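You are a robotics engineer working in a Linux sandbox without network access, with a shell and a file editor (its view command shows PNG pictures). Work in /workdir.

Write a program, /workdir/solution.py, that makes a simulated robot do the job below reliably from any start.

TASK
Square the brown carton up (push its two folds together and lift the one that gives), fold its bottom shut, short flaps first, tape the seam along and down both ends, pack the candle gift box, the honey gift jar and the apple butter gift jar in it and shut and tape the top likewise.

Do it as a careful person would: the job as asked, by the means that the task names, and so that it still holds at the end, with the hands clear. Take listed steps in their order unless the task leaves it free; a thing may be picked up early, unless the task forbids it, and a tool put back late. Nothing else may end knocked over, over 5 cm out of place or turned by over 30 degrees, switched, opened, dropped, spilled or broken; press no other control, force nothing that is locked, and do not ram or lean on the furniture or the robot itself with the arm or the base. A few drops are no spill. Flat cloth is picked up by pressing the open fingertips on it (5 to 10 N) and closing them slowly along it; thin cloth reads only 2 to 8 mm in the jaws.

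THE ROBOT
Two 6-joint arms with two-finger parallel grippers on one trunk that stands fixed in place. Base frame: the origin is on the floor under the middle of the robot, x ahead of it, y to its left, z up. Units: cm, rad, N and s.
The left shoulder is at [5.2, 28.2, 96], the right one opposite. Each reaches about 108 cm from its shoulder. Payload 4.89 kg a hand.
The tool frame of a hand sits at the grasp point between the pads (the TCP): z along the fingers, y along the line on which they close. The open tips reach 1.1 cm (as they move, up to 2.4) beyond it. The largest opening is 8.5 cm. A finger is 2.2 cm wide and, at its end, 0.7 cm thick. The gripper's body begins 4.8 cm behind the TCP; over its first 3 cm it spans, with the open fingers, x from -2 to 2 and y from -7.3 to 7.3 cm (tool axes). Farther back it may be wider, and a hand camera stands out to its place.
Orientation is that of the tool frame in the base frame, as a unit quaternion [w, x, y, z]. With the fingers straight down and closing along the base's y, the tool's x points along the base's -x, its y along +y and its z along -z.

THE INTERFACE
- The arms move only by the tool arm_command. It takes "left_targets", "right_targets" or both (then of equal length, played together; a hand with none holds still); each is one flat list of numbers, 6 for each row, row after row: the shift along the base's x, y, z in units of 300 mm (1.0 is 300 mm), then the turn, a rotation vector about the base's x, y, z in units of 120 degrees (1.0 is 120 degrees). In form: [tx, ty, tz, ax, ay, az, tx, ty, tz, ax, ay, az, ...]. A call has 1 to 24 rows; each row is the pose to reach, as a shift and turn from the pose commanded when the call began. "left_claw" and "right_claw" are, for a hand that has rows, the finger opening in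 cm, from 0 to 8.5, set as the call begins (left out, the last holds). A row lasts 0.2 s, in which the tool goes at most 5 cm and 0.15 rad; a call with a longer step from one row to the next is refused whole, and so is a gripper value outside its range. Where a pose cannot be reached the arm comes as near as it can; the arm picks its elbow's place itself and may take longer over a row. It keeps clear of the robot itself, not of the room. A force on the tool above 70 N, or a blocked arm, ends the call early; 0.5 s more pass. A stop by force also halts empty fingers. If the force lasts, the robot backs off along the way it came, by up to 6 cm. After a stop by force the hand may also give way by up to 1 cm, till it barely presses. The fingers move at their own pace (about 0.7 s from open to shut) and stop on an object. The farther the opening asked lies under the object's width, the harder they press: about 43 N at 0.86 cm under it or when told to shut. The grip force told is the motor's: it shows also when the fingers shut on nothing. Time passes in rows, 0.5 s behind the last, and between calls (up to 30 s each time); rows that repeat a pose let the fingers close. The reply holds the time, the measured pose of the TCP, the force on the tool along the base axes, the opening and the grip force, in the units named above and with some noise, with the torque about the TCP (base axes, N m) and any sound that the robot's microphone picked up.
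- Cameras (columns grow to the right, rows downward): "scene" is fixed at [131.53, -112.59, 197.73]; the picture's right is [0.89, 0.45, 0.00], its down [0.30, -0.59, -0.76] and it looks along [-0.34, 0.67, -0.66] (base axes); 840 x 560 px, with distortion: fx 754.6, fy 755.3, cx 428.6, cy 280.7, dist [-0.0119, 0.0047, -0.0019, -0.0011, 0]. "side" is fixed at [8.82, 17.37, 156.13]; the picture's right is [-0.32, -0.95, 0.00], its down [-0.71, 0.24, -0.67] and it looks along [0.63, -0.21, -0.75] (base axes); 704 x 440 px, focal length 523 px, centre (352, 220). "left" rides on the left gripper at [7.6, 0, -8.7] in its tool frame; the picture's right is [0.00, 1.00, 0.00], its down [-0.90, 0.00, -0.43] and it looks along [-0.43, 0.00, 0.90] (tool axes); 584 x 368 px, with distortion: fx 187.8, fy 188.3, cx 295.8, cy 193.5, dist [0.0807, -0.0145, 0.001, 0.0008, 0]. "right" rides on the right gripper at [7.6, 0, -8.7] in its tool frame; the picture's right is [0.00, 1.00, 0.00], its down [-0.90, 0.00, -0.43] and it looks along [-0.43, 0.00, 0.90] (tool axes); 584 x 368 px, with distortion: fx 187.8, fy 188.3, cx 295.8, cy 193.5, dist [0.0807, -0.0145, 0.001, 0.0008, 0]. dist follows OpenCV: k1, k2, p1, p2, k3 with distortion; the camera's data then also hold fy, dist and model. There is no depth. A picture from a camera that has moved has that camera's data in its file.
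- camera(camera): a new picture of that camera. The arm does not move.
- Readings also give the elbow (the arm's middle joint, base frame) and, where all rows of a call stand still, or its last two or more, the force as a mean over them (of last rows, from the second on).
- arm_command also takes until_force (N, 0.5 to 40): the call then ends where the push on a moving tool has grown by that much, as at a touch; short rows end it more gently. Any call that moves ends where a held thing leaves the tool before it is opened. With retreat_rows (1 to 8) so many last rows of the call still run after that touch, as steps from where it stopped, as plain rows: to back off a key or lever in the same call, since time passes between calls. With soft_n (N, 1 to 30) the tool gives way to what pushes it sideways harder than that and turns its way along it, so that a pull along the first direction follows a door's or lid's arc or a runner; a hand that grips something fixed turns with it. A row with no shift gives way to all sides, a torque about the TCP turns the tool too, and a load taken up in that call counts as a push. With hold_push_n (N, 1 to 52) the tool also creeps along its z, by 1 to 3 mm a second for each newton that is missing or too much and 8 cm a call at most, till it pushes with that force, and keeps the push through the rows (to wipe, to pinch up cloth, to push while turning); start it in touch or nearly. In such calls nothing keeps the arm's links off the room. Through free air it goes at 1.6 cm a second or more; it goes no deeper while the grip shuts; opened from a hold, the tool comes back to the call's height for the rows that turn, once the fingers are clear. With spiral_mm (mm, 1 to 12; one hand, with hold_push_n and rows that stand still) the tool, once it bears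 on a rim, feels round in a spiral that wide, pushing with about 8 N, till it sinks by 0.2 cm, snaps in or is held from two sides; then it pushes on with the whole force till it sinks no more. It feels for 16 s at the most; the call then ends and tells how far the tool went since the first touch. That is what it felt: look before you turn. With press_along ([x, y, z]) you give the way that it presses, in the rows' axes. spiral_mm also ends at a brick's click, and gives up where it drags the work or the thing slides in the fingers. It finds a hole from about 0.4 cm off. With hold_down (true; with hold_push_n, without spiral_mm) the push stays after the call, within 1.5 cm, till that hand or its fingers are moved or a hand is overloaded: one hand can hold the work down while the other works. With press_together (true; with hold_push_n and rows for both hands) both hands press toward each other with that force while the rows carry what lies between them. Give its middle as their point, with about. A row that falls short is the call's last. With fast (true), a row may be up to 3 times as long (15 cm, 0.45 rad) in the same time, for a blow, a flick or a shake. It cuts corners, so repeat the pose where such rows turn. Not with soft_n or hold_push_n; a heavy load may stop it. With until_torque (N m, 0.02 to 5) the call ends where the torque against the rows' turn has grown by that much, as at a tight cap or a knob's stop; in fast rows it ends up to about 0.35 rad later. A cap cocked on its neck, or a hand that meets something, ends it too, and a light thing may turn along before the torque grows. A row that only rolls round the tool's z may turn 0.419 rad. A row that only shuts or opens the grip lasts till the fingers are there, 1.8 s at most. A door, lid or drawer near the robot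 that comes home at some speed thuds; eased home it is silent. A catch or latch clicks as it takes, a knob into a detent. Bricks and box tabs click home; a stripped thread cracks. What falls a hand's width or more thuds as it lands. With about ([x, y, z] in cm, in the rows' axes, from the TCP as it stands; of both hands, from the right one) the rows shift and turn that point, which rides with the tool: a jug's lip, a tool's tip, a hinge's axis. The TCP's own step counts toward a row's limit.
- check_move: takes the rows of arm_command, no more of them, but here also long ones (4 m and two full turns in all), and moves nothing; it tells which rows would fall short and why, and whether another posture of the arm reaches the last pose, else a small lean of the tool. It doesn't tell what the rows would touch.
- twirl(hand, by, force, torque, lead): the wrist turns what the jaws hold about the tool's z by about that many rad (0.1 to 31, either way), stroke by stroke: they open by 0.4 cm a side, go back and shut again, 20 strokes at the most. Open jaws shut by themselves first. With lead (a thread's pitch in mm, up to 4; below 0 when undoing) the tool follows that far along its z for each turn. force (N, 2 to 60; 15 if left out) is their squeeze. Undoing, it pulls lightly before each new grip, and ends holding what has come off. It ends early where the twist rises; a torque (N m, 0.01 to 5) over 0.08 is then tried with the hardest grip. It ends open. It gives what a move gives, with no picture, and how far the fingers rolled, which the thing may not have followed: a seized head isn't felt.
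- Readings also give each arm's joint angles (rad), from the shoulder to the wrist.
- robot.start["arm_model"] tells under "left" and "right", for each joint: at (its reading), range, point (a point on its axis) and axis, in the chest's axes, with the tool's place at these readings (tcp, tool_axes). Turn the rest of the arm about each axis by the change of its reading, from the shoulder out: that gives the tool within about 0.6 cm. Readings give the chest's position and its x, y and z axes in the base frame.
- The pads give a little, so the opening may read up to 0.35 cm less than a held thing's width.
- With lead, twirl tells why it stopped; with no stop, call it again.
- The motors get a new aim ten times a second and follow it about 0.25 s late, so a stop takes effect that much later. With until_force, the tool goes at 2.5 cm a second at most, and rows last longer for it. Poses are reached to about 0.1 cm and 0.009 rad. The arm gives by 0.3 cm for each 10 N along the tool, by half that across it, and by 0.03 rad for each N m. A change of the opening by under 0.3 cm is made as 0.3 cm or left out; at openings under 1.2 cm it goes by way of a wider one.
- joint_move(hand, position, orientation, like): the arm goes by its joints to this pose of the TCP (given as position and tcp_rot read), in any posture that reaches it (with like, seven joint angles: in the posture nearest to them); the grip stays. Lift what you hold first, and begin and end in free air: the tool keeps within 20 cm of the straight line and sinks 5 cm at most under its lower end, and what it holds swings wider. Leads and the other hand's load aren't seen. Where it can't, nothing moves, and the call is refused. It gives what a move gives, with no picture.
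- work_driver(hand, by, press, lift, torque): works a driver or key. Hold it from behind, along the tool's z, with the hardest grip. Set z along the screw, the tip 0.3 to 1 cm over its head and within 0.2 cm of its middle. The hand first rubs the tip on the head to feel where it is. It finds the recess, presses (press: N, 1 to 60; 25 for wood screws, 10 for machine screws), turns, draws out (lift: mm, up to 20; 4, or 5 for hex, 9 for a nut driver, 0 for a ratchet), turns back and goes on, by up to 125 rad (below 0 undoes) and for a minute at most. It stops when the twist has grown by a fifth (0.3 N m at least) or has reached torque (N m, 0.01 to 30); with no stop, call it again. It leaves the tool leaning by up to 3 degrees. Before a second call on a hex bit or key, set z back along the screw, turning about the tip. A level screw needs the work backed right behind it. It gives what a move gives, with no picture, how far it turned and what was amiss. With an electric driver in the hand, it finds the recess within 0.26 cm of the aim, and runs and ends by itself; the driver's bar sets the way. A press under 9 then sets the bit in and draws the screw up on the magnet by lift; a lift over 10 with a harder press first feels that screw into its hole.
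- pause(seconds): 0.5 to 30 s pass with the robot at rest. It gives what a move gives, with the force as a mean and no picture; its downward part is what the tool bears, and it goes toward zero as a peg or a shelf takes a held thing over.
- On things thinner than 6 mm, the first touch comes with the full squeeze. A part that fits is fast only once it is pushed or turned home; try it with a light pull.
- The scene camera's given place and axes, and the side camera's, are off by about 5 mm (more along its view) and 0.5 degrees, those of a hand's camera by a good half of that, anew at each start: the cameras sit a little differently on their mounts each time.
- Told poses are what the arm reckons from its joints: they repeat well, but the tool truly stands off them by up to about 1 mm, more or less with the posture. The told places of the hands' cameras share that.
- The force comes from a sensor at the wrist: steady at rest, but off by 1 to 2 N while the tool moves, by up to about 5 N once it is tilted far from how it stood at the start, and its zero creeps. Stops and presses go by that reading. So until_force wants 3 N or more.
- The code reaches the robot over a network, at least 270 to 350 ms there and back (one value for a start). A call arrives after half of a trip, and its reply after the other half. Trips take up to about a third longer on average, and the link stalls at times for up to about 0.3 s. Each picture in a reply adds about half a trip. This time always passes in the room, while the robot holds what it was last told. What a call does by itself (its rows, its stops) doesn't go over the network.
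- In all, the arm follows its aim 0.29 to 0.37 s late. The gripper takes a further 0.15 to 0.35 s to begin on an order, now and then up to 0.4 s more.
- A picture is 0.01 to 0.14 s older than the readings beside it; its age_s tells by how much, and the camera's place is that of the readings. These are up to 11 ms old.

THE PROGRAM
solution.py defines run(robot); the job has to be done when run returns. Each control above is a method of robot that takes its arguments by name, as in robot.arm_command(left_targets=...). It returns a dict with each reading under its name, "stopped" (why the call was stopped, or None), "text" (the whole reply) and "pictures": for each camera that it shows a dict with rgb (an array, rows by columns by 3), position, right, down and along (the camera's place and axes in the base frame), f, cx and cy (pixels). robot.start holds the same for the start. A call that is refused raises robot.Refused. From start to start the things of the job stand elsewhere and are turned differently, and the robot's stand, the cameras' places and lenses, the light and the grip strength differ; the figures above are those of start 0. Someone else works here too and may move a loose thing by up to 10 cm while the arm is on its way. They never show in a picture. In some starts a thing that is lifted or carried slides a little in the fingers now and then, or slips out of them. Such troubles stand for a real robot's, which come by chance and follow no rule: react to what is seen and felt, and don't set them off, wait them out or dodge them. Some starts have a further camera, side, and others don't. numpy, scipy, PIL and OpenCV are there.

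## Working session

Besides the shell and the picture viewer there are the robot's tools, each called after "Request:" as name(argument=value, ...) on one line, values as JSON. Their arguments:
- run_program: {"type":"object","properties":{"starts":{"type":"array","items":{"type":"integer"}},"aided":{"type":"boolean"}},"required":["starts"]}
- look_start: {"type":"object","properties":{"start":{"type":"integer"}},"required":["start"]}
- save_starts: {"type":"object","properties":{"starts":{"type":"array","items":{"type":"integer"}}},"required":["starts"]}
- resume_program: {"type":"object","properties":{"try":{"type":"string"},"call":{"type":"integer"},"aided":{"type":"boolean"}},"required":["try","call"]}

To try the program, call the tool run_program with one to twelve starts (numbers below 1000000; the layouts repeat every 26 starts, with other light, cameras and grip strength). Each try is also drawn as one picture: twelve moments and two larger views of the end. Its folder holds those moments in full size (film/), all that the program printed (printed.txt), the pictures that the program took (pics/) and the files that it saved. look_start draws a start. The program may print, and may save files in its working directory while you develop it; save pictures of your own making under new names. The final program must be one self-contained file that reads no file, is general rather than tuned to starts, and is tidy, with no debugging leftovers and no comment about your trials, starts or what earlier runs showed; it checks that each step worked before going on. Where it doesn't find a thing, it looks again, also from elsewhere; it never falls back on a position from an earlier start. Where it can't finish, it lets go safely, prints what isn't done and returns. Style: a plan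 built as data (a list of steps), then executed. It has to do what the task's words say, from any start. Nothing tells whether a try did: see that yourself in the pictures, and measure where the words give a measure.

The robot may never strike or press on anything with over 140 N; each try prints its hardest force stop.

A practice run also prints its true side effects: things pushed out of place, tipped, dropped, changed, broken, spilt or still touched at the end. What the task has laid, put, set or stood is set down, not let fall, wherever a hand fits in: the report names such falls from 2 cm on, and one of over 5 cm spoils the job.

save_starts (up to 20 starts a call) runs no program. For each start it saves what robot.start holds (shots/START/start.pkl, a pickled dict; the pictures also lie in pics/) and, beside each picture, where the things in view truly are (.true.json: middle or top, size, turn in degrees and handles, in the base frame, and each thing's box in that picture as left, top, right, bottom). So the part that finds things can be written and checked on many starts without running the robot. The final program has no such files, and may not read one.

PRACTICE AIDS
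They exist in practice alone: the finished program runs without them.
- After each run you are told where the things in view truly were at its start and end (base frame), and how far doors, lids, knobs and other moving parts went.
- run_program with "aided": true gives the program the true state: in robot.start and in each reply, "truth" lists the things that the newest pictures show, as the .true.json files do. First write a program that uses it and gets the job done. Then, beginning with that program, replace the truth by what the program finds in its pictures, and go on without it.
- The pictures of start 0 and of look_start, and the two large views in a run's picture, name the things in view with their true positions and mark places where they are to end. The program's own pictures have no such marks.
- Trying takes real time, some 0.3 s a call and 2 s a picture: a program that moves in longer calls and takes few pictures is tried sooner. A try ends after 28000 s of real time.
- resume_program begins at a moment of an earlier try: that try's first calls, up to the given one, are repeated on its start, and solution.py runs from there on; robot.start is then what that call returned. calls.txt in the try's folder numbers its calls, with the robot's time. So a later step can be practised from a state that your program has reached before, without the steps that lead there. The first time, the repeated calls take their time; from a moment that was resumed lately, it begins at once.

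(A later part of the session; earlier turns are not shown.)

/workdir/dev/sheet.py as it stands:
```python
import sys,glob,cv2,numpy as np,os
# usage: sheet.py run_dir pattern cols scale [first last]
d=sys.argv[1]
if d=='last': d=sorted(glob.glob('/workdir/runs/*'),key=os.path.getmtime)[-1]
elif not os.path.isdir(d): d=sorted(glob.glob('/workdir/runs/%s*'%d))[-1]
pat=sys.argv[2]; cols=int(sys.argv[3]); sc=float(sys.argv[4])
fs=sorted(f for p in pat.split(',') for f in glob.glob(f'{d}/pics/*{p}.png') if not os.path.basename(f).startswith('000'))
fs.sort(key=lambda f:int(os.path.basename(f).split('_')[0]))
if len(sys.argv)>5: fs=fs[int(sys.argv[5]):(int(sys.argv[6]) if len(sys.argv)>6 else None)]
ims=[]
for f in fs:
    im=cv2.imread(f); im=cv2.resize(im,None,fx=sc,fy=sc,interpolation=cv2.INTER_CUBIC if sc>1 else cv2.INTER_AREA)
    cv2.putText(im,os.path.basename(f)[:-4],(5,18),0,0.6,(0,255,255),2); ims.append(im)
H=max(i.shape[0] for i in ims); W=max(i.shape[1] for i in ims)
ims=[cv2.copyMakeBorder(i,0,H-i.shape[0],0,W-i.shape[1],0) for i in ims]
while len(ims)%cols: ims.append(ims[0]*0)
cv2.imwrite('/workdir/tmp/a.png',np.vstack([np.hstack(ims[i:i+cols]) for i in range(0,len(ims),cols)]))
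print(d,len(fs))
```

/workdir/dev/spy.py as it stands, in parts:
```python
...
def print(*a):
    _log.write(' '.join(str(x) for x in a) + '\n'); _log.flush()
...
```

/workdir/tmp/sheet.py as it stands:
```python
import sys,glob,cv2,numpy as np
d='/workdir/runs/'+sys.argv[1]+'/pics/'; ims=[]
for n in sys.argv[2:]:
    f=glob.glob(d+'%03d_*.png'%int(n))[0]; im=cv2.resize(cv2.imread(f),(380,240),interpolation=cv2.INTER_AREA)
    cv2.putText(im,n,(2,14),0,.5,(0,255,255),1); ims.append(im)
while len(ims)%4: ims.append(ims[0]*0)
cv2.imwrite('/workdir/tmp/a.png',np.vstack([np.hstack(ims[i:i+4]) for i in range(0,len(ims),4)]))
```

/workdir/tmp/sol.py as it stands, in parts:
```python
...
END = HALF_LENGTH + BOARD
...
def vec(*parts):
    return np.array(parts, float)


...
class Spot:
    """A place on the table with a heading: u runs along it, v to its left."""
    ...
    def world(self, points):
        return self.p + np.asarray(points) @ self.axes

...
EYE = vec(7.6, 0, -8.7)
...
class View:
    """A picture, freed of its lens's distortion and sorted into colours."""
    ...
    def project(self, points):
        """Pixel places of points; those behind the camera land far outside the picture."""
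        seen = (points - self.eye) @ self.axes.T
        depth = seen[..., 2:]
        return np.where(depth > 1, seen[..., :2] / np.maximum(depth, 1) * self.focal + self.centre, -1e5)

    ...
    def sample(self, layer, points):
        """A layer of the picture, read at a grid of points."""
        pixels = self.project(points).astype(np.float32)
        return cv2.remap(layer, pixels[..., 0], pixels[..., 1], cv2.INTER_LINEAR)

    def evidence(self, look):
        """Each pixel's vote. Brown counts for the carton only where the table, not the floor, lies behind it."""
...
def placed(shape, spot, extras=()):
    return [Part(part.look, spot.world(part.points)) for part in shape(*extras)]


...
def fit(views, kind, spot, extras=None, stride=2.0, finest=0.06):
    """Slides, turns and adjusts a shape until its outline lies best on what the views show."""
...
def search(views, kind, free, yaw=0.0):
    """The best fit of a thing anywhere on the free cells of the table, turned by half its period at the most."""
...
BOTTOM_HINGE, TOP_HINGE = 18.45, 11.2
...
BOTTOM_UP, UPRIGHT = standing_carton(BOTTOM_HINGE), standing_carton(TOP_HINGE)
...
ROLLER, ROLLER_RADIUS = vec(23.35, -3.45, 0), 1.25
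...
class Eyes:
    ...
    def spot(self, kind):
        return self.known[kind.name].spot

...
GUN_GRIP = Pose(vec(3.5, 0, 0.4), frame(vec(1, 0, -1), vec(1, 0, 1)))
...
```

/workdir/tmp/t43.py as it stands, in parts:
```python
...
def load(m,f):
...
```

```bash
cd /workdir && cat > tmp/t1.py <<'E'
import sys, json, glob, numpy as np
sys.path.insert(0,'/workdir/tmp')
from sol import *
def hand(run,n):
    j=json.load(open(glob.glob('/workdir/runs/%s/pics/%03d_right.json'%(run,n))[0]))
    A=np.array([j['right'],j['down'],j['along']]).T
    C=np.array([[0,1,0],[-.90,0,-.43],[-.43,0,.90]]).T
    R=A@np.linalg.inv(C); p=vec(*j['position'])-R@EYE
    return p,R
for run,ns in (('121_start238',(191,201,218,222,273,313,322,339,342,392,441,451,468,471,515)),):
    for n in ns:
        p,R=hand(run,n); print(n,p.round(1), (p+R@(GUN_GRIP.R.T@(ROLLER-GUN_GRIP.p))).round(1))
E
python3 tmp/t1.py; python3 tmp/sheet.py 121_start238 191 201 313 322 441 451 273 392; grep -n "" runs/121_start238/calls.txt | sed -n '268,285p;375,392p' | awk '{printf "%s:%s ", $2,substr($4,1,3)}'
```

```text
191 [ 39.2 -87.9  77.3] [ 59.4 -89.2  77. ]
201 [ 72.2 -30.2 100. ] [ 69.9 -27.6  80.1]
218 [ 65.6 -23.8 110.6] [ 63.4 -21.5  90.7]
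222 [ 63.3 -21.3 109.1] [ 61.4 -19.   89.1]
273 [ 72.4 -30.3 102.1] [ 70.3 -27.3  82.2]
313 [ 35.5 -88.1  77.3] [ 55.6 -89.7  76.9]
322 [ 70.8 -30.4 100.1] [ 68.8 -27.6  80.2]
339 [ 64.9 -23.3 110.6] [ 61.7 -21.5  90.8]
342 [ 62.8 -21.2 109.4] [ 59.4 -19.9  89.5]
392 [ 70.9 -30.5 102. ] [ 67.2 -28.9  82.2]
441 [ 32.  -88.2  77.2] [ 52.1 -90.   76.9]
451 [ 70.2 -31.9 100. ] [ 68.  -29.   80.1]
468 [ 63.8 -25.  106.9] [ 61.7 -22.3  87. ]
471 [ 61.7 -22.8 106.9] [ 59.9 -20.2  87. ]
515 [ 70.1 -31.8  99.7] [ 68.  -28.9  79.8]
690.6:cam 692.5:arm 693.8:arm 694.1:cam 700.1:arm 705.8:arm 711.5:arm 717.2:arm 722.7:arm 723.0:cam 724.8:arm 726.1:arm 727.4:arm 730.5:arm 734.0:arm 735.3:arm 737.0:arm 738.7:arm 937.0:arm 939.9:arm 940.2:cam 943.3:arm 943.6:cam 947.0:arm 947.3:cam 950.4:arm 950.7:cam 955.1:arm 955.4:cam 956.9:arm 958.2:arm 961.7:arm 964.0:arm 964.3:cam 966.2:arm 967.5:arm 
```

View /workdir/tmp/a.png

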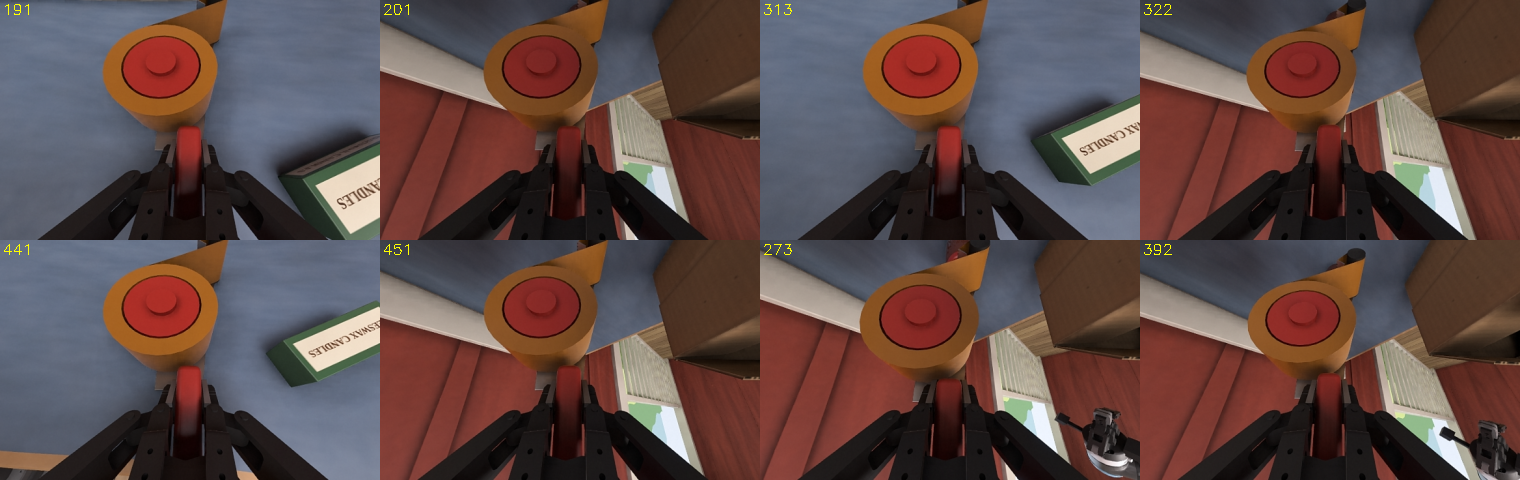

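```bash
cd /workdir && cat tmp/st.py; cat src/4_bench.py; sed -n 1,75p src/8a_gifts.py; ls runs/122_start238/*.pkl
```

```text
from sol import *
import sol,pickle,glob,time,sys
class R:
    def __init__(s,d): s.start=d
def load(f):
    j=Job(R(pickle.load(open('/workdir/shots/0/start.pkl','rb'))))
    ks=[k for k in vars(sol).values() if isinstance(k,Kind)]
    d=pickle.load(open(f,'rb')); P=lambda t:t and Spot(*t)
    j.bench.__dict__.update(d['bench'])
    for n,(k,s,e) in d['known'].items(): j.eyes.known[n]=Match(ks[k],P(s),e,0,False)
    j.planner.square,j.planner.work,j.planner.busy=P(d['plan'][0]),P(d['plan'][1]),d['plan'][2]
    j.gun.home=P(d['home']); return j
def S(s): return '(%.0f %.0f %.0f)'%(*s.p[:2],wrap(s.yaw))
# ---------------------------------------------------------------- the table and what stands on it

def disc(radius):
    return cv2.getStructuringElement(cv2.MORPH_ELLIPSE, (2 * round(radius) + 1,) * 2)


def depth_inside(mask):
    return cv2.distanceTransform(mask.astype(np.uint8), cv2.DIST_L2, 5)


class Bench:
    """A map of the table in cells of 1 cm, with the height of everything known to stand on it."""
    CORNER = vec(-40, -160)
    CELLS = np.dstack([*np.meshgrid(np.arange(230), np.arange(290)), np.zeros((290, 230))]) + (*CORNER, TABLE)
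    NEAR = np.linalg.norm(CELLS[..., :2], axis=2) < 140
    TALL = 28.0

    def __init__(self):
        self.top = self.plain = np.zeros(self.CELLS.shape[:2], bool)
        self.inset = self.bare = np.zeros(self.top.shape, np.float32)
        self.ground = np.zeros(self.top.shape, np.float32)
        self.things, self.roofs = {}, {}

    def read(self, layer, points):
        cells = np.clip(np.round(points[..., :2] - self.CORNER), 0, vec(*layer.shape[::-1]) - 1).astype(int)
        return layer[cells[..., 1], cells[..., 0]]

    def footprint(self, points):
        mask = np.zeros(self.top.shape, np.uint8)
        cv2.fillConvexPoly(mask, cv2.convexHull(np.round(points[:, :2] - self.CORNER).astype(np.int32)), 1)
        return mask.astype(bool)

    def find_top(self, views):
        """Takes the outline of the table from the large stretches of its colour."""
        def votes(colour):
            return sum(view.trust * view.sample(view.colours[colour], self.CELLS) for view in views)

        self.bare = votes('table')
        seen = (self.bare > np.maximum(0.25, 0.6 * (votes('card') + votes('red')))).astype(np.uint8)
        _, labels, stats, _ = cv2.connectedComponentsWithStats(cv2.morphologyEx(seen, cv2.MORPH_OPEN, disc(3)))
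        large = 1 + np.flatnonzero(stats[1:, cv2.CC_STAT_AREA] > 700)
        if not len(large):
            raise Trouble('the table is not in sight')
        self.top = self.footprint(self.CELLS[np.isin(labels, large)])
        self.inset = depth_inside(self.top) - depth_inside(~self.top)
        self.plain = self.inset > 1

    def slope_over(self, points):
        """The heights of an unknown thing that covers these points: it rises steeply from its edge before the robot."""
        corners = cv2.approxPolyDP(cv2.convexHull(points[:, :2].astype(np.float32)), 1.5, True)[:, 0]
        inward = (np.roll(corners, -1, axis=0) - corners) @ np.array([[0, 1], [-1, 0]])
        front = np.argmax(np.linalg.norm(inward, axis=1) * ((inward * corners).sum(axis=1) > 0))
        depth = (self.CELLS[..., :2] - corners[front]) @ unit(inward[front])
        return np.where(self.footprint(points), np.maximum(2 + 2 * depth, 2), -40)

    def find_obstacles(self):
        """Whatever hides the table and is none of the job's things counts as tall, and so does all behind the table."""
        hidden = (self.inset > 1) & (self.bare < 0.25)
        for points in self.things.values():
            hidden &= depth_inside(~self.footprint(points)) > 4
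        count, labels = cv2.connectedComponents(cv2.morphologyEx(hidden.astype(np.uint8), cv2.MORPH_OPEN, disc(2)))
        behind = np.any([self.read(self.top, self.CELLS * share) for share in np.linspace(0.3, 1, 36)], axis=0)
        behind = cv2.morphologyEx((behind & (self.inset <= 1)).astype(np.uint8), cv2.MORPH_OPEN, disc(3)) > 0
        slopes = [self.slope_over(self.CELLS[labels == label]) for label in range(1, count)]
        slopes.append(np.where(behind, 2 + 2 * depth_inside(behind), -40))
        self.ground = np.minimum(np.max(slopes, axis=0), self.TALL)
        self.plain = (self.inset > 1) & (depth_inside(labels == 0) > 1)
        self.roofs = {}

    def note(self, name, points):
        """Keeps where a thing is, by points that span it; with no points, forgets it."""
        self.things.pop(name, None)
        if points is not None:
            self.things[name] = points
        self.roofs = {}

    def heights(self, without=()):
        table = (self.inset > -3) & ('table' not in without)
        heights = np.where(table, np.maximum(self.ground, 0), self.ground).astype(np.float32)
        for name, points in self.things.items():
            if name not in without:
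                heights[self.footprint(points)] = points[:, 2].max() - TABLE
        return heights

    def headroom(self, balls, without=()):
        """The least room between these balls and anything under or beside them."""
        if without not in self.roofs:
            heights = self.heights(without)
            self.roofs[without] = np.array([cv2.dilate(heights, disc(radius)) for radius in range(0, 13, 2)])
        radii = np.arange(0, 13, 2)[:, None]
        roofs = np.array([self.read(roof, balls) for roof in self.roofs[without]])
        above = balls[:, 2] - TABLE - roofs
        distance = np.hypot(np.maximum(radii - 1, 0), np.maximum(above, 0)) + np.minimum(above, 0) * (radii == 0)
        return float((distance.min(axis=0) - balls[:, 3]).min())


# ---------------------------------------------------------------- handling the gifts

# How a hand may lean at a gift where it has no room to stand upright.
LEANS = (0, 15, -15, 30, -30)
# Ways to turn a lying jar up: the side of the hand's camera, the hand's lean toward the lid, and the turn.
UPENDINGS = ((1, 35, 90), (1, 20, 82), (1, 5, 67), (-1, 50, 90), (-1, 30, 70), (1, 0, 0), (-1, 0, 0))


def jar_pose(spot, side, lean, turn):
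    """The hand on a jar that rests on the table with its lid raised by this turn."""
    R = leaning(-spot.u, lean - turn)
    middle = spot.at(z=JAR_RADIUS * cos(turn) + JAR_HEIGHT / 2 * sin(turn))
    return Pose(middle - 0.6 * R[:, 2], R if side > 0 else camera_over(R))


def misplaced(kind, spot, lies):
    """Whether a gift that lies there in the carton is in the way of the other gifts or of a short flap."""
    u, v = spot.local(lies.p)[:2] - HANDLING[kind.name].place[:2]
    return u < -0.7 if kind is CANDLES else abs(u) > 1.5 or (-v if kind is HONEY else v) > 0.9


class Gifts:
    """Moves gifts out of the way, and packs them."""

    def __init__(self, arms, eyes, planner, carton):
        self.arms, self.eyes, self.planner, self.carton = arms, eyes, planner, carton
        self.lean = 0

    def grasps(self, kind, spot, lean):
        how = HANDLING[kind.name]
        ways = [heading(spot.yaw + turn) for turn in range(0, 360, kind.period or 20)]
        return [Pose(spot.at(z=how.height) - way * how.offset, leaning(-way, lean)) for way in ways]

    def ease(self, hand, kind, pose):
        """The room that a hand has at a grasp, with a slight liking for its camera on the robot's side."""
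        stations = [Station({hand: pose}), Station({hand: moved(pose, UP * 10)})]
        margins = self.planner.margins(stations, ('table', kind.name))
        return min(margins.min(), 5.0) - 0.5 * pose.R[:, 0] @ outward(hand, pose.p)

    def best_grasp(self, hand, kind, spot, lean):
        return max(self.grasps(kind, spot, lean), key=partial(self.ease, hand, kind))

    def ease_at(self, hand, kind, spot, lean):
        return self.ease(hand, kind, self.best_grasp(hand, kind, spot, lean))

    def access(self, hand, kind, spot):
        """How well a hand gets at a gift, and at which lean. It leans only to gain room that it lacks."""
        return max((min(self.ease_at(hand, kind, spot, lean), 1.5) - abs(lean) / 30, lean) for lean in LEANS)

    def hands_for(self, kind):
        """The hands that can take a gift where it is; the left one first, unless it is short of room."""
        eases = {hand: self.access(hand, kind, self.eyes.spot(kind))[0] for hand in HANDS}
        if max(eases.values()) < -2:
            raise Trouble(f'no hand can get at the {kind.name}')
        return sorted((hand for hand in HANDS if eases[hand] >= -2), key=lambda hand: -eases[hand])

    def look_before_grasp(self, hand, kind, match):
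        self.lean = self.access(hand, kind, match.spot)[1]
        return self.eyes.look_from({hand: moved(self.best_grasp(hand, kind, match.spot, self.lean), UP * 10)})

    def pick(self, hand, kind):
        """Takes a gift from above."""
        arms, how, before = self.arms, HANDLING[kind.name], self.eyes.spot(kind)
        arms.travel({other: aside(other) for other in HANDS if other != hand})
        spot = self.eyes.inspect(partial(self.look_before_grasp, hand, kind), kind, tolerance=2.0).spot
        if not spot.near(before, 1.5, 15) and self.access(hand, kind, spot)[0] < 0:
            raise Trouble(f'the {kind.name} has moved to where the {hand} hand has no room')
        grasp = max(self.grasps(kind, spot, self.lean), key=lambda pose: np.sum(pose.R * arms.aim[hand].R))
        arms.move({hand: moved(grasp, UP * 7)})
        for height in (3, 0):
            arms.approach({hand: moved(grasp, UP * height)})
            near = fit(self.eyes.take(hand), kind, spot, stride=1.0)
            if near.score <= 0 or not near.spot.near(spot, 1.2, 15):
                raise Trouble(f'the {kind.name} is no longer under the hand')
        load = [(*(spot.at(sign * (how.radius - 2.7), 0, 2.7) - grasp.p) @ grasp.R, 3.0) for sign in (-1, 1)]
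runs/122_start238/state_0.pkl
runs/122_start238/state_107.pkl
runs/122_start238/state_12.pkl
runs/122_start238/state_120.pkl
runs/122_start238/state_130.pkl
runs/122_start238/state_139.pkl
runs/122_start238/state_241.pkl
runs/122_start238/state_70.pkl
```

```bash
cd /workdir && cat src/7_carton.py; grep -v "^   !!" runs/122_start238/log.txt | cut -c1-120 | tail -32
```

```text
# ---------------------------------------------------------------- working on the carton

def both(opening):
    return dict.fromkeys(HANDS, opening)


def distance_to(spot, points):
    """The least distance from the standing carton at this spot to any of these points, seen from above."""
    return np.linalg.norm(np.maximum(np.abs(spot.local(points)[:, :2]) - (END, SIDE), 0), axis=1).min()


class Carton:
    """Slides, squares, turns and folds the carton."""

    def __init__(self, arms, eyes, planner):
        self.arms, self.eyes, self.planner = arms, eyes, planner

    def look(self, *kinds):
        return self.eyes.inspect(lambda match: self.eyes.look_from(watch_poses(match)), *kinds)

    def come_down(self, poses, claws, height=7.0):
        self.arms.travel(lifted(poses, height), claws)
        self.arms.approach(poses)

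    def rise(self, height):
        poses = lifted(self.arms.aim, height)
        self.arms.move({hand: within_reach(hand, poses[hand]) for hand in HANDS}, step=2.0)

    def slide_once(self, route):
        """Takes the flat carton along a route under two fingertips, set as far apart as the arms allow."""
        def worth(choice):
            stations = [slide_poses(spot, *choice) for spot in (route[0], route[len(route) // 2], route[-1])]
            on_table = min(bench.read(bench.inset, pose.p) for poses in stations for pose in poses.values())
            return 3 * min(3.0, on_table, self.planner.margins(map(Station, stations)).min()) + choice[1]

        bench = self.planner.bench
        choices = [(way, reach) for way in range(0, 360, 15) for reach in (7, 9, 11, 13, 15, 17)
                   if reach * abs(cos(way)) <= HALF_FLAT - 2.5 and reach * abs(sin(way)) <= HALF_TUBE - 2.5]
        choice = max(choices, key=worth)
        start = slide_poses(route[0], *choice)
        self.arms.travel(lifted(start, 2.5), both(0))
        heights = {hand: self.arms.feel(hand, -UP * 4.5)[2] - start[hand].p[2] - 0.3 for hand in HANDS}
        self.arms.move(*({hand: moved(pose, UP * heights[hand]) for hand, pose in slide_poses(spot, *choice).items()}
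                         for spot in route), step=1.0, turn=0.06)
        self.rise(6)
        self.eyes.expect(FLAT, route[-1])

    def slide(self):
        """Brings the flat carton to where it can be squared."""
        goal = self.planner.square
        enough = min(1.5, self.planner.squaring_margins(goal).min() - 0.8)
        for _ in range(7):
            spot = self.look(FLAT).spot
            if spot.near(goal, 3, 8) and self.planner.squaring_margins(spot).min() >= enough:
                return
            route = self.planner.slide_route(spot, goal)[0]
            self.slide_once([stop for stop in route if abs(wrap(stop.yaw - spot.yaw)) <= 45])
        raise Trouble('the carton does not slide to its place')

    def open_up(self, spot):
        """Pushes the two folds together and lifts the one that gives. Tells the spot as the fingers felt it."""
        arms = self.arms
        arms.travel(lifted({'left': heel_pose(spot, 0, 1.5), 'right': fold_pose(spot, 0, -1.7, 0.3)}, 3), both(5))
        for hand in HANDS:
            arms.feel(hand, -UP * 4)
            if arms.aim[hand].p[2] > TABLE + tip_reach(5) + 0.5:
                raise Trouble(f'the {hand} hand came down on the carton')
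            arms.shift(hand, UP * 0.05)
        arms.feel('right', -spot.u * 5, force=8)
        heel, fold = arms.aim['left'], arms.aim['right']
        if abs((fold.p - heel.p) @ spot.u - 2 * HALF_FLAT - 2.0) > 1.0:
            raise Trouble('the folds are not between the hands')
        spot = spot.step(spot.local(heel.p)[0] + HALF_LENGTH + 1.1)
        arms.move({'left': moved(heel, spot.u * 1.4), 'right': moved(fold, -spot.u * 1.65)}, step=0.2)
        stages = ((5, 1.4, 1.65, 1.0), (10, 1.4, 1.6, 1.0), (20, 0.8, 1.0, 1.0),
                  (30, 0.4, 0.5, 1.3), (45, 0.2, 0.3, 1.6), (60, 0.0, 0.1, 1.6))
        arms.move(*({'left': moved(heel, spot.u * push), 'right': fold_pose(spot, angle, press, depth)}
                    for angle, push, press, depth in stages), step=0.6)
        return spot

    def square(self):
        """Opens the carton into a tube and bends it past square, since its creases spring back."""
        arms, match = self.arms, self.look(self.eyes.known['carton'].kind)
        if match.kind is FLAT:
            self.slide()
            spot, angle = self.open_up(self.eyes.spot(FLAT).step(-HALF_WIDTH)), 60
        else:
            spot, angle = match.spot, match.extras[0]
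            self.come_down({'left': heel_pose(spot, 0, 1.0), 'right': fold_pose(spot, angle, -1.5)}, both(5), 15)
        self.eyes.expect(TUBE, spot, (angle,))
        arms.move(*({'left': heel_pose(spot, lean, gap)} for lean, gap in ((0, 0.5), (38, 1.0), (38, 0.5))),
                  step=1.0, turn=0.08)
        arms.move(*({'right': fold_pose(spot, a, 0.1)} for a in np.arange(angle + 5, 108, 5)), step=1.3)
        arms.move(*({'left': moved(heel_pose(spot, 38, gap), UP * height), 'right': fold_pose(spot, a, 0.2)}
                    for gap, height, a in ((6.5, 3, 108), (14.5, 12, 112))), step=2.0)
        arms.move(*({'right': fold_pose(spot, a, 0.2)} for a in range(115, 136, 5)), step=1.0)
        arms.wait(15)
        arms.move(*({'right': fold_pose(spot, a, 0.2 if a > 100 else -0.2)} for a in range(130, 59, -5)), step=1.3)
        arms.shift('right', UP * 8)
        self.eyes.expect(TUBE, spot)
        self.check_square()

    def check_square(self):
        match = self.look(TUBE)
        if match.extras[0] < 12:
            self.eyes.expect(FLAT, match.spot.step(HALF_WIDTH))
        if match.extras[0] < 68:
            raise Trouble(f'the walls stand at only {match.extras[0]:.0f} degrees')

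    def best_hold(self, route, height):
        """The room that the hands have to take the carton along a route, and the roll of theirs that gives the most."""
        def ease(share):
            stations = [Station(clamp_poses(spot, height, share, 3)) for spot in route]
            stations += [Station(clamp_poses(spot, height + 10, share, 6)) for spot in (route[0], route[-1])]
            return min(self.planner.margins(stations).min(), 3)

        return max(((ease(share), share) for share in (0.5, 0.25, 0.75, 0, 1)), key=lambda choice: choice[0])

    def carry(self, start, goal, heights, turning, lift=1.5):
        """Squeezes the carton between the hands and sets it on another spot, with or without a quarter turn there."""
        def poses(spot, share, gap, raised=0.0):
            angle = 90 * share * turning
            return clamp_poses(spot, heights[0] * cos(angle) + heights[1] * sin(angle) + raised, share, gap)

        arms, route = self.arms, [start.toward(goal, share) for share in np.linspace(0, 1, 6)]
        first = 0 if turning else self.best_hold(route, heights[0])[1]
        if self.planner.margins([Station(poses(spot, first, 3)) for spot in route]).min() < -1.5:
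            raise Trouble('the arms cannot get round the carton')
        arms.travel(lifted(poses(start, first, 5.5), 8), CLAMP_CLAWS)
        arms.approach(poses(start, first, 3.0))
        rest = {hand: arms.force(hand) for hand in HANDS}
        arms.move(poses(start, first, -0.35), step=0.4)
        raised = 0.0
        try:
            if min((arms.force(hand) - rest[hand]) @ out for hand, out in at_ends(start)) < 3:
                raise Trouble('the carton is not between the hands')
            raised = lift
            arms.move(*(poses(spot, first, -0.35, lift) for spot in route),
                      *(poses(goal, share, -0.35, lift) for share in np.linspace(0, 1, 13) if turning), step=1.5)
        finally:
            held = lifted(arms.aim, -raised)
            apart = unit((held['right'].p - held['left'].p) * vec(1, 1, 0))
            opened = [{'left': moved(held['left'], -apart * gap), 'right': moved(held['right'], apart * gap)}
                      for gap in (0.85, 3.4, 5.9)]
            arms.move(held, opened[0], step=0.4)
            arms.move(opened[1], lifted(opened[2], 10), step=1.5)

    def turn(self, before, after, heights):
        """Turns the carton by a quarter, away from the robot, onto the work spot."""
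        match = self.look(before, after) if self.eyes.known['carton'].kind is after else self.look(before)
        if match.kind is before:
            middle = match.spot.step(HALF_WIDTH * cos(match.extras[0])) if before is TUBE else match.spot
            self.carry(middle, self.planner.work, heights, True)
            self.eyes.expect(after, self.planner.work)
            if self.look(after, before).kind is not after:
                raise Trouble('the carton did not turn')

    def grip_height(self, match):
        """How high to take the standing carton: at the middle of its walls, or higher to clear what lies beside it."""
        middle = HALF_TUBE if match.kind is BOTTOM_UP else 6.3
        return max((middle, middle + 2.5), key=lambda height: min(self.best_hold([match.spot], height)[0], 1.0))

    def take_to(self, match, goal):
        """Takes the standing carton to another spot, and finds it there."""
        self.carry(match.spot, goal, [self.grip_height(match)] * 2, False, 0.6 if match.kind is BOTTOM_UP else 0.0)
        self.eyes.expect(match.kind, goal, match.extras)
        return self.look(match.kind)

    def settle(self, kind):
        """Finds the standing carton, and takes it back to the work spot if it has come far from there."""
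        match = self.look(kind)
        return match if match.spot.near(self.planner.work, 3, 8) else self.take_to(match, self.planner.work)

    def give_way(self, name):
        """Takes the standing carton away from a thing that has fallen beside it. Tells whether there was any need."""
        def worth(goal):
            route = [match.spot.toward(goal, share) for share in (0.2, 0.6, 1)]
            others = min(planner.bench.headroom(carpet(spot, END, SIDE), ('table', 'carton', name)) for spot in route)
            lack = min(self.best_hold([goal], height)[0] - 2, others - 2, planner.support(goal, END, SIDE) - 1, 0)
            gaps = min(distance_to(goal, points), 16) + 3 * min(distance_to(route[0], points), 2)
            return gaps + 10 * lack - 0.1 * norm(goal.p - match.spot.p)

        planner, match, points = self.planner, self.eyes.known['carton'], extent(self.eyes.known[name])
        if match.kind not in (BOTTOM_UP, UPRIGHT) or distance_to(match.spot, points) > 12:
            return False
        match = self.look(match.kind)
        height = self.grip_height(match)
        steps = [heading(way) * length for way in range(0, 360, 20) for length in (6, 11, 16)]
        self.take_to(match, max((match.spot.step(*step[:2]) for step in steps), key=worth))
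        return True

    def bend(self, poses, angles, seconds, guarded=()):
        """Takes a pair of flaps through angles and holds them at the last. Both hands must feel their flap there."""
        rest = {hand: self.arms.force(hand) for hand in HANDS}
        if guarded and self.arms.move(*map(poses, guarded), step=0.5, until=20):
            self.arms.move(poses(guarded[0]), step=1.0)
            raise Jammed('the flaps catch on something')
        self.arms.move(*map(poses, angles), step=0.7)
        self.arms.wait(seconds)
        if min(norm(self.arms.force(hand) - rest[hand]) for hand in HANDS) < 1.3:
            raise Trouble('a hand has missed its flap')

    def fold_short_flaps(self, kind, hinge):
        """Bends both short flaps far past level and holds them there, so that they stay down."""
        match = self.settle(kind)
        poses = partial(short_flap_poses, match.spot, hinge)
        self.come_down(poses(0, 3), both(3))
        self.bend(poses, range(151, 158, 3), 15, guarded=range(0, 150, 5))
        self.arms.move(*map(poses, range(150, 59, -10)), lifted(poses(60), 10), step=1.2)
        self.eyes.expect(kind, match.spot, (90, 90, *match.extras[2:]))

    def fold_long_flaps(self, kind, hinge, start):
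        """Folds both long flaps down from an angle and holds them, so that one hand can shut them later."""
        spot = self.settle(kind).spot
        poses = partial(long_flap_poses, spot, hinge)
        self.come_down(poses(start, 2.0), both(6), 5)
        try:
            self.bend(poses, range(65, 101, 5), 20, guarded=range(start, 61, 5))
        except Jammed:
            self.rise(10)
            self.fold_short_flaps(kind, hinge)
            raise
        self.arms.move(*map(poses, range(95, 19, -5)), lifted(poses(20, 3), 6), step=1.0)
        self.eyes.expect(kind, spot, (90, 90, 52, 52))

    def spread_flaps(self):
        """Bends the long top flaps outward, to make room for a hand."""
        spot = self.settle(UPRIGHT).spot
        poses = partial(spread_poses, spot)
        self.come_down(poses(0, 1.5), both(3))
        self.bend(poses, range(0, 81, 5), 2)
        self.arms.move(*map(poses, range(75, 19, -5)), lifted(poses(20), 8), step=1.5)
        self.eyes.expect(UPRIGHT, spot, (0, 0, -44, -44))


   see 16 apple  35.2 -28.2 0  s28.69 err -0.1 0.3 0 tilt 0
   see 31 apple  76.1 -28.2 0  s29.99 err -0.2 0.2 0 tilt 0
   see 34 honey  48.0 -29.4 0  s25.15 err -0.1 0.3 0 tilt 0
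   see 49 honey  82.0 -16.2 0  s24.83 err 0.0 0.1 0 tilt 0
   see 52 candle 46.1 -13.4 19  s57.81 err -0.1 0.2 0 tilt 0
   see 70 candle 39.8 -104.0 120  s57.13 err 0.1 -0.1 0 tilt 0
== bring the tape gun within reach call 70 t 161
== square the carton call 70 t 161
   see 74 flat 38.8 -58.3 -87  s1071.56 err -0.3 0.0 -1
   see 77 flat 38.8 -58.3 -86  s1070.67 err -0.3 0.0 -2
   see 87 flat 49.9 -24.2 -73  s1639.06 err -0.4 -0.4 2
   see 107 tube 46.6 -14.8 -69 [89] s1101.14 err -0.4 0.3 -4 wall 89.4
== turn it bottom up call 107 t 274
   see 110 tube 46.6 -14.8 -71 [89] s1068.90 err -0.4 0.2 -2 wall 89.4
   see 120 botup 51.8 -11.3 -48 [3, 16, 4, 2] s976.84 err -0.4 -0.3 -2 [0, 0, 0, 0]
== fold the short bottom flaps call 120 t 306
   see 123 botup 51.8 -11.3 -48 [2, 16, 4, 4] s976.06 err -0.4 -0.3 -1 [0, 0, 0, 0]
== fold the long bottom flaps call 130 t 349
   see 133 botup 51.9 -11.5 -47 [90, 90, 5, 1] s901.38 err -0.1 -0.2 -2 [91, 91, 0, 0]
== tape the bottom call 139 t 395
   see 142 botup 52.6 -11.0 -46 [90, 90, 54, 62] s780.75 err -0.3 -0.4 -1 [91, 91, 53, 53]
   see 147 gun 35.3 -88.9 6  s298.86 err -0.2 0.1 1 tilt 0
   see 149 gun 35.6 -88.4 6  s153.02 err -0.6 -0.3 1 tilt 0
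   see 157 botup 53.2 -11.6 -44 [78, 90, 52, 66] s460.31 err -1.1 -0.4 -3 [91, 91, 53, 53]
   hold 164  [-0.3 -0.  -0.1] pitch -2.2 True
   hold 180  [-0.2 -0.  -0.1] pitch -2.2 True
   hold 183  [-0.2 -0.  -0.1] pitch -2.2 True
   hold 225  [-0.2 -0.  -0.1] pitch -2.2 True
   hold 232  [-0.5 -0.   0.4] pitch 1.8 True
   see 241 botup 52.9 -10.8 -46 [90, 90, 90, 90] s771.75 err -0.2 -0.5 -2 [91, 91, 90, 90]
== lay the carton on its side call 241 t 636
Not done: lay the carton on its side; stand it on its bottom; spread the long top flaps; pack the candle gift box; pack 
```

```bash
cd /workdir && cat > tmp/t2.py <<'E'
import sys; sys.path.insert(0,'/workdir/tmp')
from st import *
import json
from PIL import Image
j=load('/workdir/runs/122_start238/state_241.pkl')
def view(run,n):
    f=glob.glob('/workdir/runs/%s/pics/%03d_*.json'%(run,n))[0]; p=json.load(open(f)); p['rgb']=np.array(Image.open(f[:-4]+'png').convert('RGB'))
    return View(p,j.bench)
def contr(views,spot,top):
    def contrast(view, track):
        grid = spot.world([[(u, v, z) for v in (-1, 0, 1, -5.5, -4.5, -3.5, 3.5, 4.5, 5.5)] for u, z in track])
        layers = view.sample(view.colours['blueness'], grid), np.log(view.sample(view.colours['light'], grid) + 1)
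        return sum(np.abs(np.median(layer[:, :3], axis=1) - np.median(layer[:, 3:], axis=1)) for layer in layers)
    seam = [contrast(view, [(u, top) for u in range(-10, 11, 2)]) for view in views]
    tabs = [contrast(view, [(side * END, top - down) for down in (1.5, 2.5, 3.5)]) for view, side in zip(views, (-1, 1))]
    print(np.round(seam,2)); print(np.round(tabs,2))
true=Spot(51.3,-11.4,-49)
ims=[]
for a,b in ((530,532),(536,537),(566,567)):
    vs=[view('121_start238',a),view('121_start238',b)]
    m=fit(vs,BOTTOM_UP,true,(90,90,90,90)); print(a,m.spot.p.round(1),m.spot.yaw,m.extras,m.score,m.sound)
    contr(vs,m.spot,BOTTOM_HINGE+.4)
    row=[]
    for v in vs:
        im=np.dstack([v.colours['light']*1.3]*3).clip(0,255).astype(np.uint8); im[...,2]=np.maximum(im[...,2],(v.evidence('carton')>0.5)*200); im=cv2.resize(im,None,fx=2,fy=2)
        for part in placed(m.kind.shape,m.spot,m.extras): cv2.polylines(im,[cv2.convexHull((v.project(part.points)*2).astype(np.int32))],True,(0,255,0),1)
        row.append(im[150:600,300:900])
    ims.append(np.hstack(row))
print('true'); contr(vs,true,BOTTOM_HINGE+.4)
for n in (552,582):
    m=fit([view('121_start238',n)],BOTTOM_UP,true,(90,90,90,90)); print(n,m.spot.p.round(1),m.spot.yaw,m.extras,m.score,m.sound)
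cv2.imwrite('tmp/a.png',np.vstack(ims))
E
python3 tmp/t2.py
```

```text
530 [ 51.8 -11.2  74. ] -48.0 (np.float64(90.0), np.float64(90.0), np.float64(90.0), np.float64(90.0)) 778.094954250347 True
[[0.81 0.86 0.88 0.88 0.86 0.88 0.87 0.86 0.82 0.75 0.11]
 [0.4  0.32 0.28 0.22 0.24 0.16 0.13 0.1  0.09 0.1  0.11]]
[[0.91 0.81 0.87]
 [0.42 0.42 0.45]]
536 [ 51.8 -11.2  74. ] -47.5 (np.float64(90.0), np.float64(90.0), np.float64(74.0), np.float64(90.0)) 761.1262241761556 True
[[0.77 0.85 0.85 0.83 0.85 0.86 0.85 0.85 0.82 0.75 0.15]
 [0.42 0.35 0.31 0.24 0.2  0.15 0.12 0.12 0.09 0.11 0.13]]
[[0.9  0.84 0.85]
 [0.48 0.51 0.45]]
566 [ 51.8 -11.2  74. ] -49.0 (np.float64(76.0), np.float64(90.0), np.float64(90.0), np.float64(90.0)) 778.8823420720503 True
[[0.85 0.86 0.87 0.86 0.89 0.89 0.87 0.86 0.87 0.81 0.14]
 [0.32 0.25 0.25 0.22 0.19 0.19 0.15 0.12 0.1  0.11 0.12]]
[[0.93 0.85 0.82]
 [0.42 0.4  0.43]]
true
[[0.83 0.85 0.86 0.84 0.89 0.88 0.87 0.86 0.86 0.82 0.15]
 [0.32 0.27 0.25 0.19 0.17 0.15 0.13 0.1  0.09 0.13 0.13]]
[[0.86 0.83 0.84]
 [0.4  0.41 0.41]]
552 [ 52.  -12.2  74. ] -50.5 (np.float64(90.0), np.float64(90.0), np.float64(90.0), np.float64(90.0)) 474.8294724725937 True
582 [ 52.1 -12.2  74. ] -50.0 (np.float64(90.0), np.float64(90.0), np.float64(90.0), np.float64(90.0)) 459.48678836403394 True
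```

View /workdir/tmp/a.png

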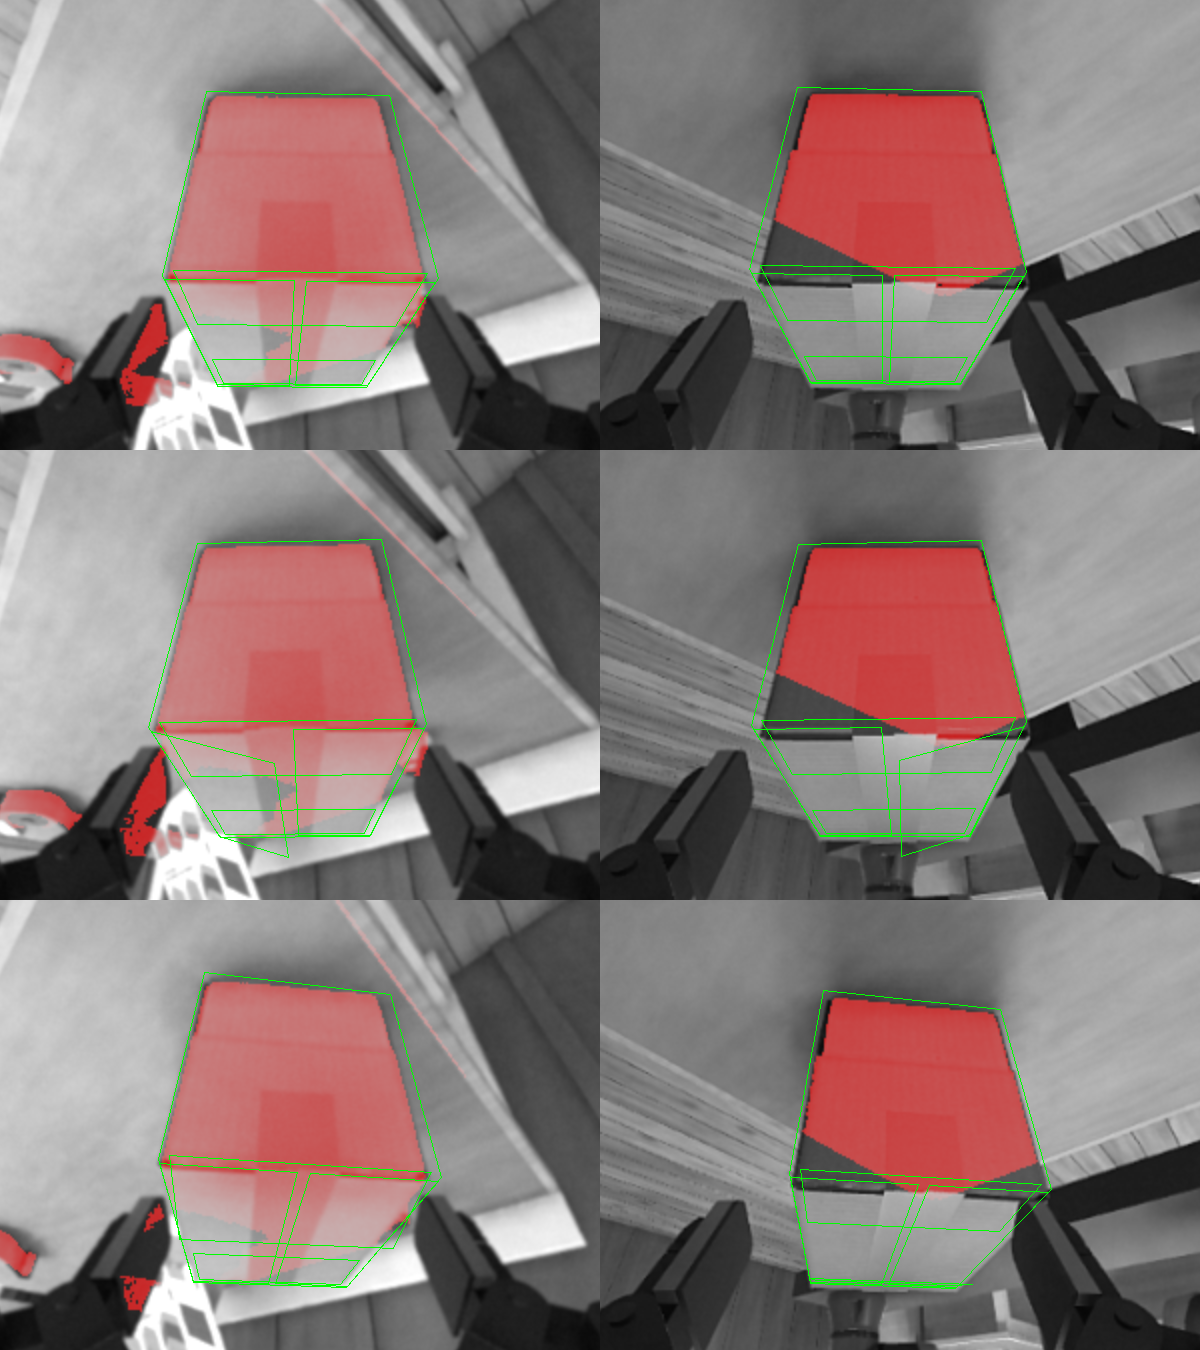

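```bash
cd /workdir && sed -n 75,200p src/8a_gifts.py; python3 - <<'E'
import glob,re
best={}
for d in sorted(glob.glob('/workdir/runs/*')):
    if len(glob.glob(d+'/state_*.pkl'))>=7:
        best[int(re.search(r'start(\d+)',d)[1])%26]=d.split('/')[-1]
print(sorted(best.items()))
E
cat dev/ed.py
```

```text
        load = [(*(spot.at(sign * (how.radius - 2.7), 0, 2.7) - grasp.p) @ grasp.R, 3.0) for sign in (-1, 1)]
        arms.grip(hand, kind, how.width - 0.45, how.width, load)
        arms.lift(hand, 3)

    def set_down(self, hand, kind, pose, height):
        self.arms.travel({hand: moved(pose, UP * height)})
        self.lower(hand, kind, pose, height)

    def lower(self, hand, kind, pose, height):
        """Lowers a gift until it stands, lets go only then, and rises again."""
        arms = self.arms
        if not arms.move({hand: moved(pose, -UP * 1.5)}, step=0.5, until=4.0) or arms.aim[hand].p[2] > pose.p[2] + 2.4:
            raise Trouble(f'the {kind.name} did not come to stand')
        arms.release(hand, HANDLING[kind.name].width + 0.9)
        arms.move({hand: moved(pose, UP * max(height, 9))}, step=2.0)

    def put_on_table(self, hand, kind, place, yaws=range(0, 180, 30)):
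        spots = [Spot(*place[:2], yaw) for yaw in (yaws if kind.period else [0])]
        spot = max(spots, key=partial(self.ease_at, hand, kind, lean=self.lean))
        self.set_down(hand, kind, self.best_grasp(hand, kind, spot, self.lean), 3)
        self.eyes.expect(kind, spot)

    def put_down_held(self):
        for hand, kind in self.arms.held.items():
            if kind and kind.name in HANDLING:
                self.put_on_table(hand, kind, next(self.planner.parkings(kind, hand), self.eyes.spot(kind).p))

    def pick_upright(self, kind):
        """Takes a gift with an upright hand and tells which. A hand that has to lean first moves it to a free place."""
        for _ in range(3):
            hand = self.hands_for(kind)[0]
            self.pick(hand, kind)
            if not self.lean:
                return hand
            self.put_on_table(hand, kind, next(self.planner.parkings(kind, hand, -math.inf), self.eyes.spot(kind).p))
        raise Trouble(f'there is no room to take the {kind.name} with an upright hand')

    def stand_up(self, kind, spot):
        """Takes a jar that lies on its side and sets it on a free place, turned up as far as there is room for."""
        def ease(hand, pose):
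            stations = [Station({hand: pose}), Station({hand: moved(pose, UP * 4 - pose.R[:, 2] * 5)})]
            over_table = self.planner.margins(stations, (kind.name,))[0]
            return min(*self.planner.margins(stations, ('table', kind.name)), 2.0, 4 * over_table)

        def worth(choice):
            hand, (side, lean, turn) = choice
            return 2 * ease(hand, jar_pose(spot, side, lean, 0)) + turn / 90

        arms, width = self.arms, HANDLING[kind.name].width
        hand, (side, lean, turn) = max(itertools.product(HANDS, UPENDINGS), key=worth)
        taken, place = jar_pose(spot, side, lean, 0), next(self.planner.parkings(kind, hand), None)
        if ease(hand, taken) < -1 or place is None:
            raise Trouble(f'there is no room to stand the {kind.name} up')
        stood = max((jar_pose(Spot(*place[:2], yaw), side, lean, turn) for yaw in range(0, 360, 20)),
                    key=lambda pose: ease(hand, pose) + 0.1 * room(hand, pose))
        arms.travel({hand: moved(taken, UP * 4 - taken.R[:, 2] * 5)}, {hand: 8.5})
        arms.approach({hand: taken})
        arms.grip(hand, kind, width - 0.6, width, [(0, 0, 0.6, 4.0)])
        arms.lift(hand, 4)
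        self.set_down(hand, kind, stood, 3)
        self.eyes.expect(kind, Spot(*place[:2]))
        arms.lose(hand, kind)

    def recover(self, kind):
        """Finds a gift that a hand has lost, sees how it lies, and stands it up if it is a jar on its side."""
        eyes, kinds = self.eyes, landings(kind)
        for _ in range(3) if kind.name in self.arms.lost else ():
            eyes.hunt(*kinds)
            hand, match = self.hands_for(kind)[0], eyes.known[kind.name]
            views = eyes.look_over(hand, match.spot.p, 22) + self.look_before_grasp(hand, kind, match)
            if not eyes.seek(views, *kinds):
                raise Trouble(f'the {kind.name} is not to be seen where it fell')
            if eyes.known[kind.name].kind is kind:
                return
            self.stand_up(kind, lid_end(views, kind, eyes.spot(kind)))

    def set_aside(self, kind):
        for hand in self.hands_for(kind):
            place = next(self.planner.parkings(kind, hand), None)
            if place is not None:
                self.pick(hand, kind)
                self.put_on_table(hand, kind, place)
                if not self.eyes.inspect_from(hand, self.arms.aim[hand], kind).near(Spot(*place[:2]), 2.5):
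                    raise Trouble(f'the {kind.name} is not where it was put')
                return
        raise Trouble(f'there is no free place for the {kind.name}')

    def clear_the_way(self):
        """Sets aside the gifts that stand where the carton and the hands will be."""
        for kind in sorted(GOODS, key=lambda kind: -norm(self.eyes.spot(kind).p - self.planner.work.p)):
            self.recover(kind)
            if self.planner.in_the_way(kind):
                self.set_aside(kind)

    def look_inside(self, hand, kind, spot):
        """Where a gift lies in the carton; None if it is not in there."""
        views = self.eyes.look_from({hand: moved(packed_pose(spot, kind.name), UP * OVER_FLAPS)})
        floor = self.eyes.bench.footprint(spot.world(block((-9.5, 9.5), (-6, 6), (0,))))
        match = search(views, kind._replace(least=HANDLING[kind.name].shown), floor, spot.yaw + 90)
        return match.spot if match.sound else None

    def reseat(self, hand, kind, spot, lies):
        """Lifts a gift that lies off its place in the carton, and sets it down where it belongs."""
        arms, how, pose = self.arms, HANDLING[kind.name], packed_pose(spot, kind.name)
        yaw = spot.yaw + (wrap(lies.yaw - spot.yaw - 90, kind.period) if kind.period else 0)
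        grasp = packed_pose(Spot(*lies.p[:2], yaw).step(-how.place[0], how.offset - how.place[1]), kind.name)
        arms.move({hand: moved(grasp, UP * OVER_FLAPS)}, claws={hand: how.width + 1.4})
        arms.approach({hand: moved(grasp, -UP * 0.3)})
        arms.grip(hand, kind, how.width - 0.45, how.width, ())
        arms.move({hand: moved(grasp, UP * 2)}, {hand: moved(pose, UP * 2)}, step=0.6)
        self.lower(hand, kind, pose, OVER_FLAPS)

    def pack(self, kind):
        spot, hand = self.carton.settle(UPRIGHT).spot, self.hands_for(kind)[0]
        if not self.eyes.astray(kind) or not self.look_inside(hand, kind, spot):
            self.recover(kind)
            hand = self.pick_upright(kind)
            self.set_down(hand, kind, packed_pose(spot, kind.name), OVER_FLAPS)
            spot = self.carton.settle(UPRIGHT).spot
        lies = self.look_inside(hand, kind, spot)
        if lies and misplaced(kind, spot, lies):
            self.reseat(hand, kind, spot, lies)
            lies = self.look_inside(hand, kind, spot)
        if not lies:
            raise Trouble(f'the {kind.name} is not to be seen in the carton')

[(0, '107_start0'), (1, '120_start1'), (2, '076_start54'), (3, '076_start55'), (4, '122_start238'), (5, '120_start5'), (6, '076_start58'), (7, '120_start7'), (8, '076_start60'), (9, '119_start9'), (10, '107_start10'), (11, '120_start11'), (12, '076_start64'), (13, '119_start13'), (14, '120_start14'), (15, '119_start15'), (16, '088_start120'), (17, '120_start17'), (18, '071_start44'), (19, '120_start19'), (20, '120_start20'), (21, '063_start47'), (22, '113_start22'), (23, '119_start23'), (24, '119_start24'), (25, '075_start77')]
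def sub(f,*pairs):
    f=f if '.' in f else f+'.py'
    f='/workdir/src/'+f if not f.startswith('/') else f
    s=open(f).read()
    for a,b in zip(pairs[::2],pairs[1::2]):
        assert s.count(a)==1,(f,a,s.count(a))
        s=s.replace(a,b)
    open(f,'w').write(s)
def cut(f,a,b,new):
    f=f if '.' in f else f+'.py'
    f='/workdir/src/'+f
    s=open(f).read(); assert s.count(a)==1,(f,a,s.count(a))
    i=s.index(a); j=s.index(b,i+1) if b else len(s)
    open(f,'w').write(s[:i]+new+s[j:])
```

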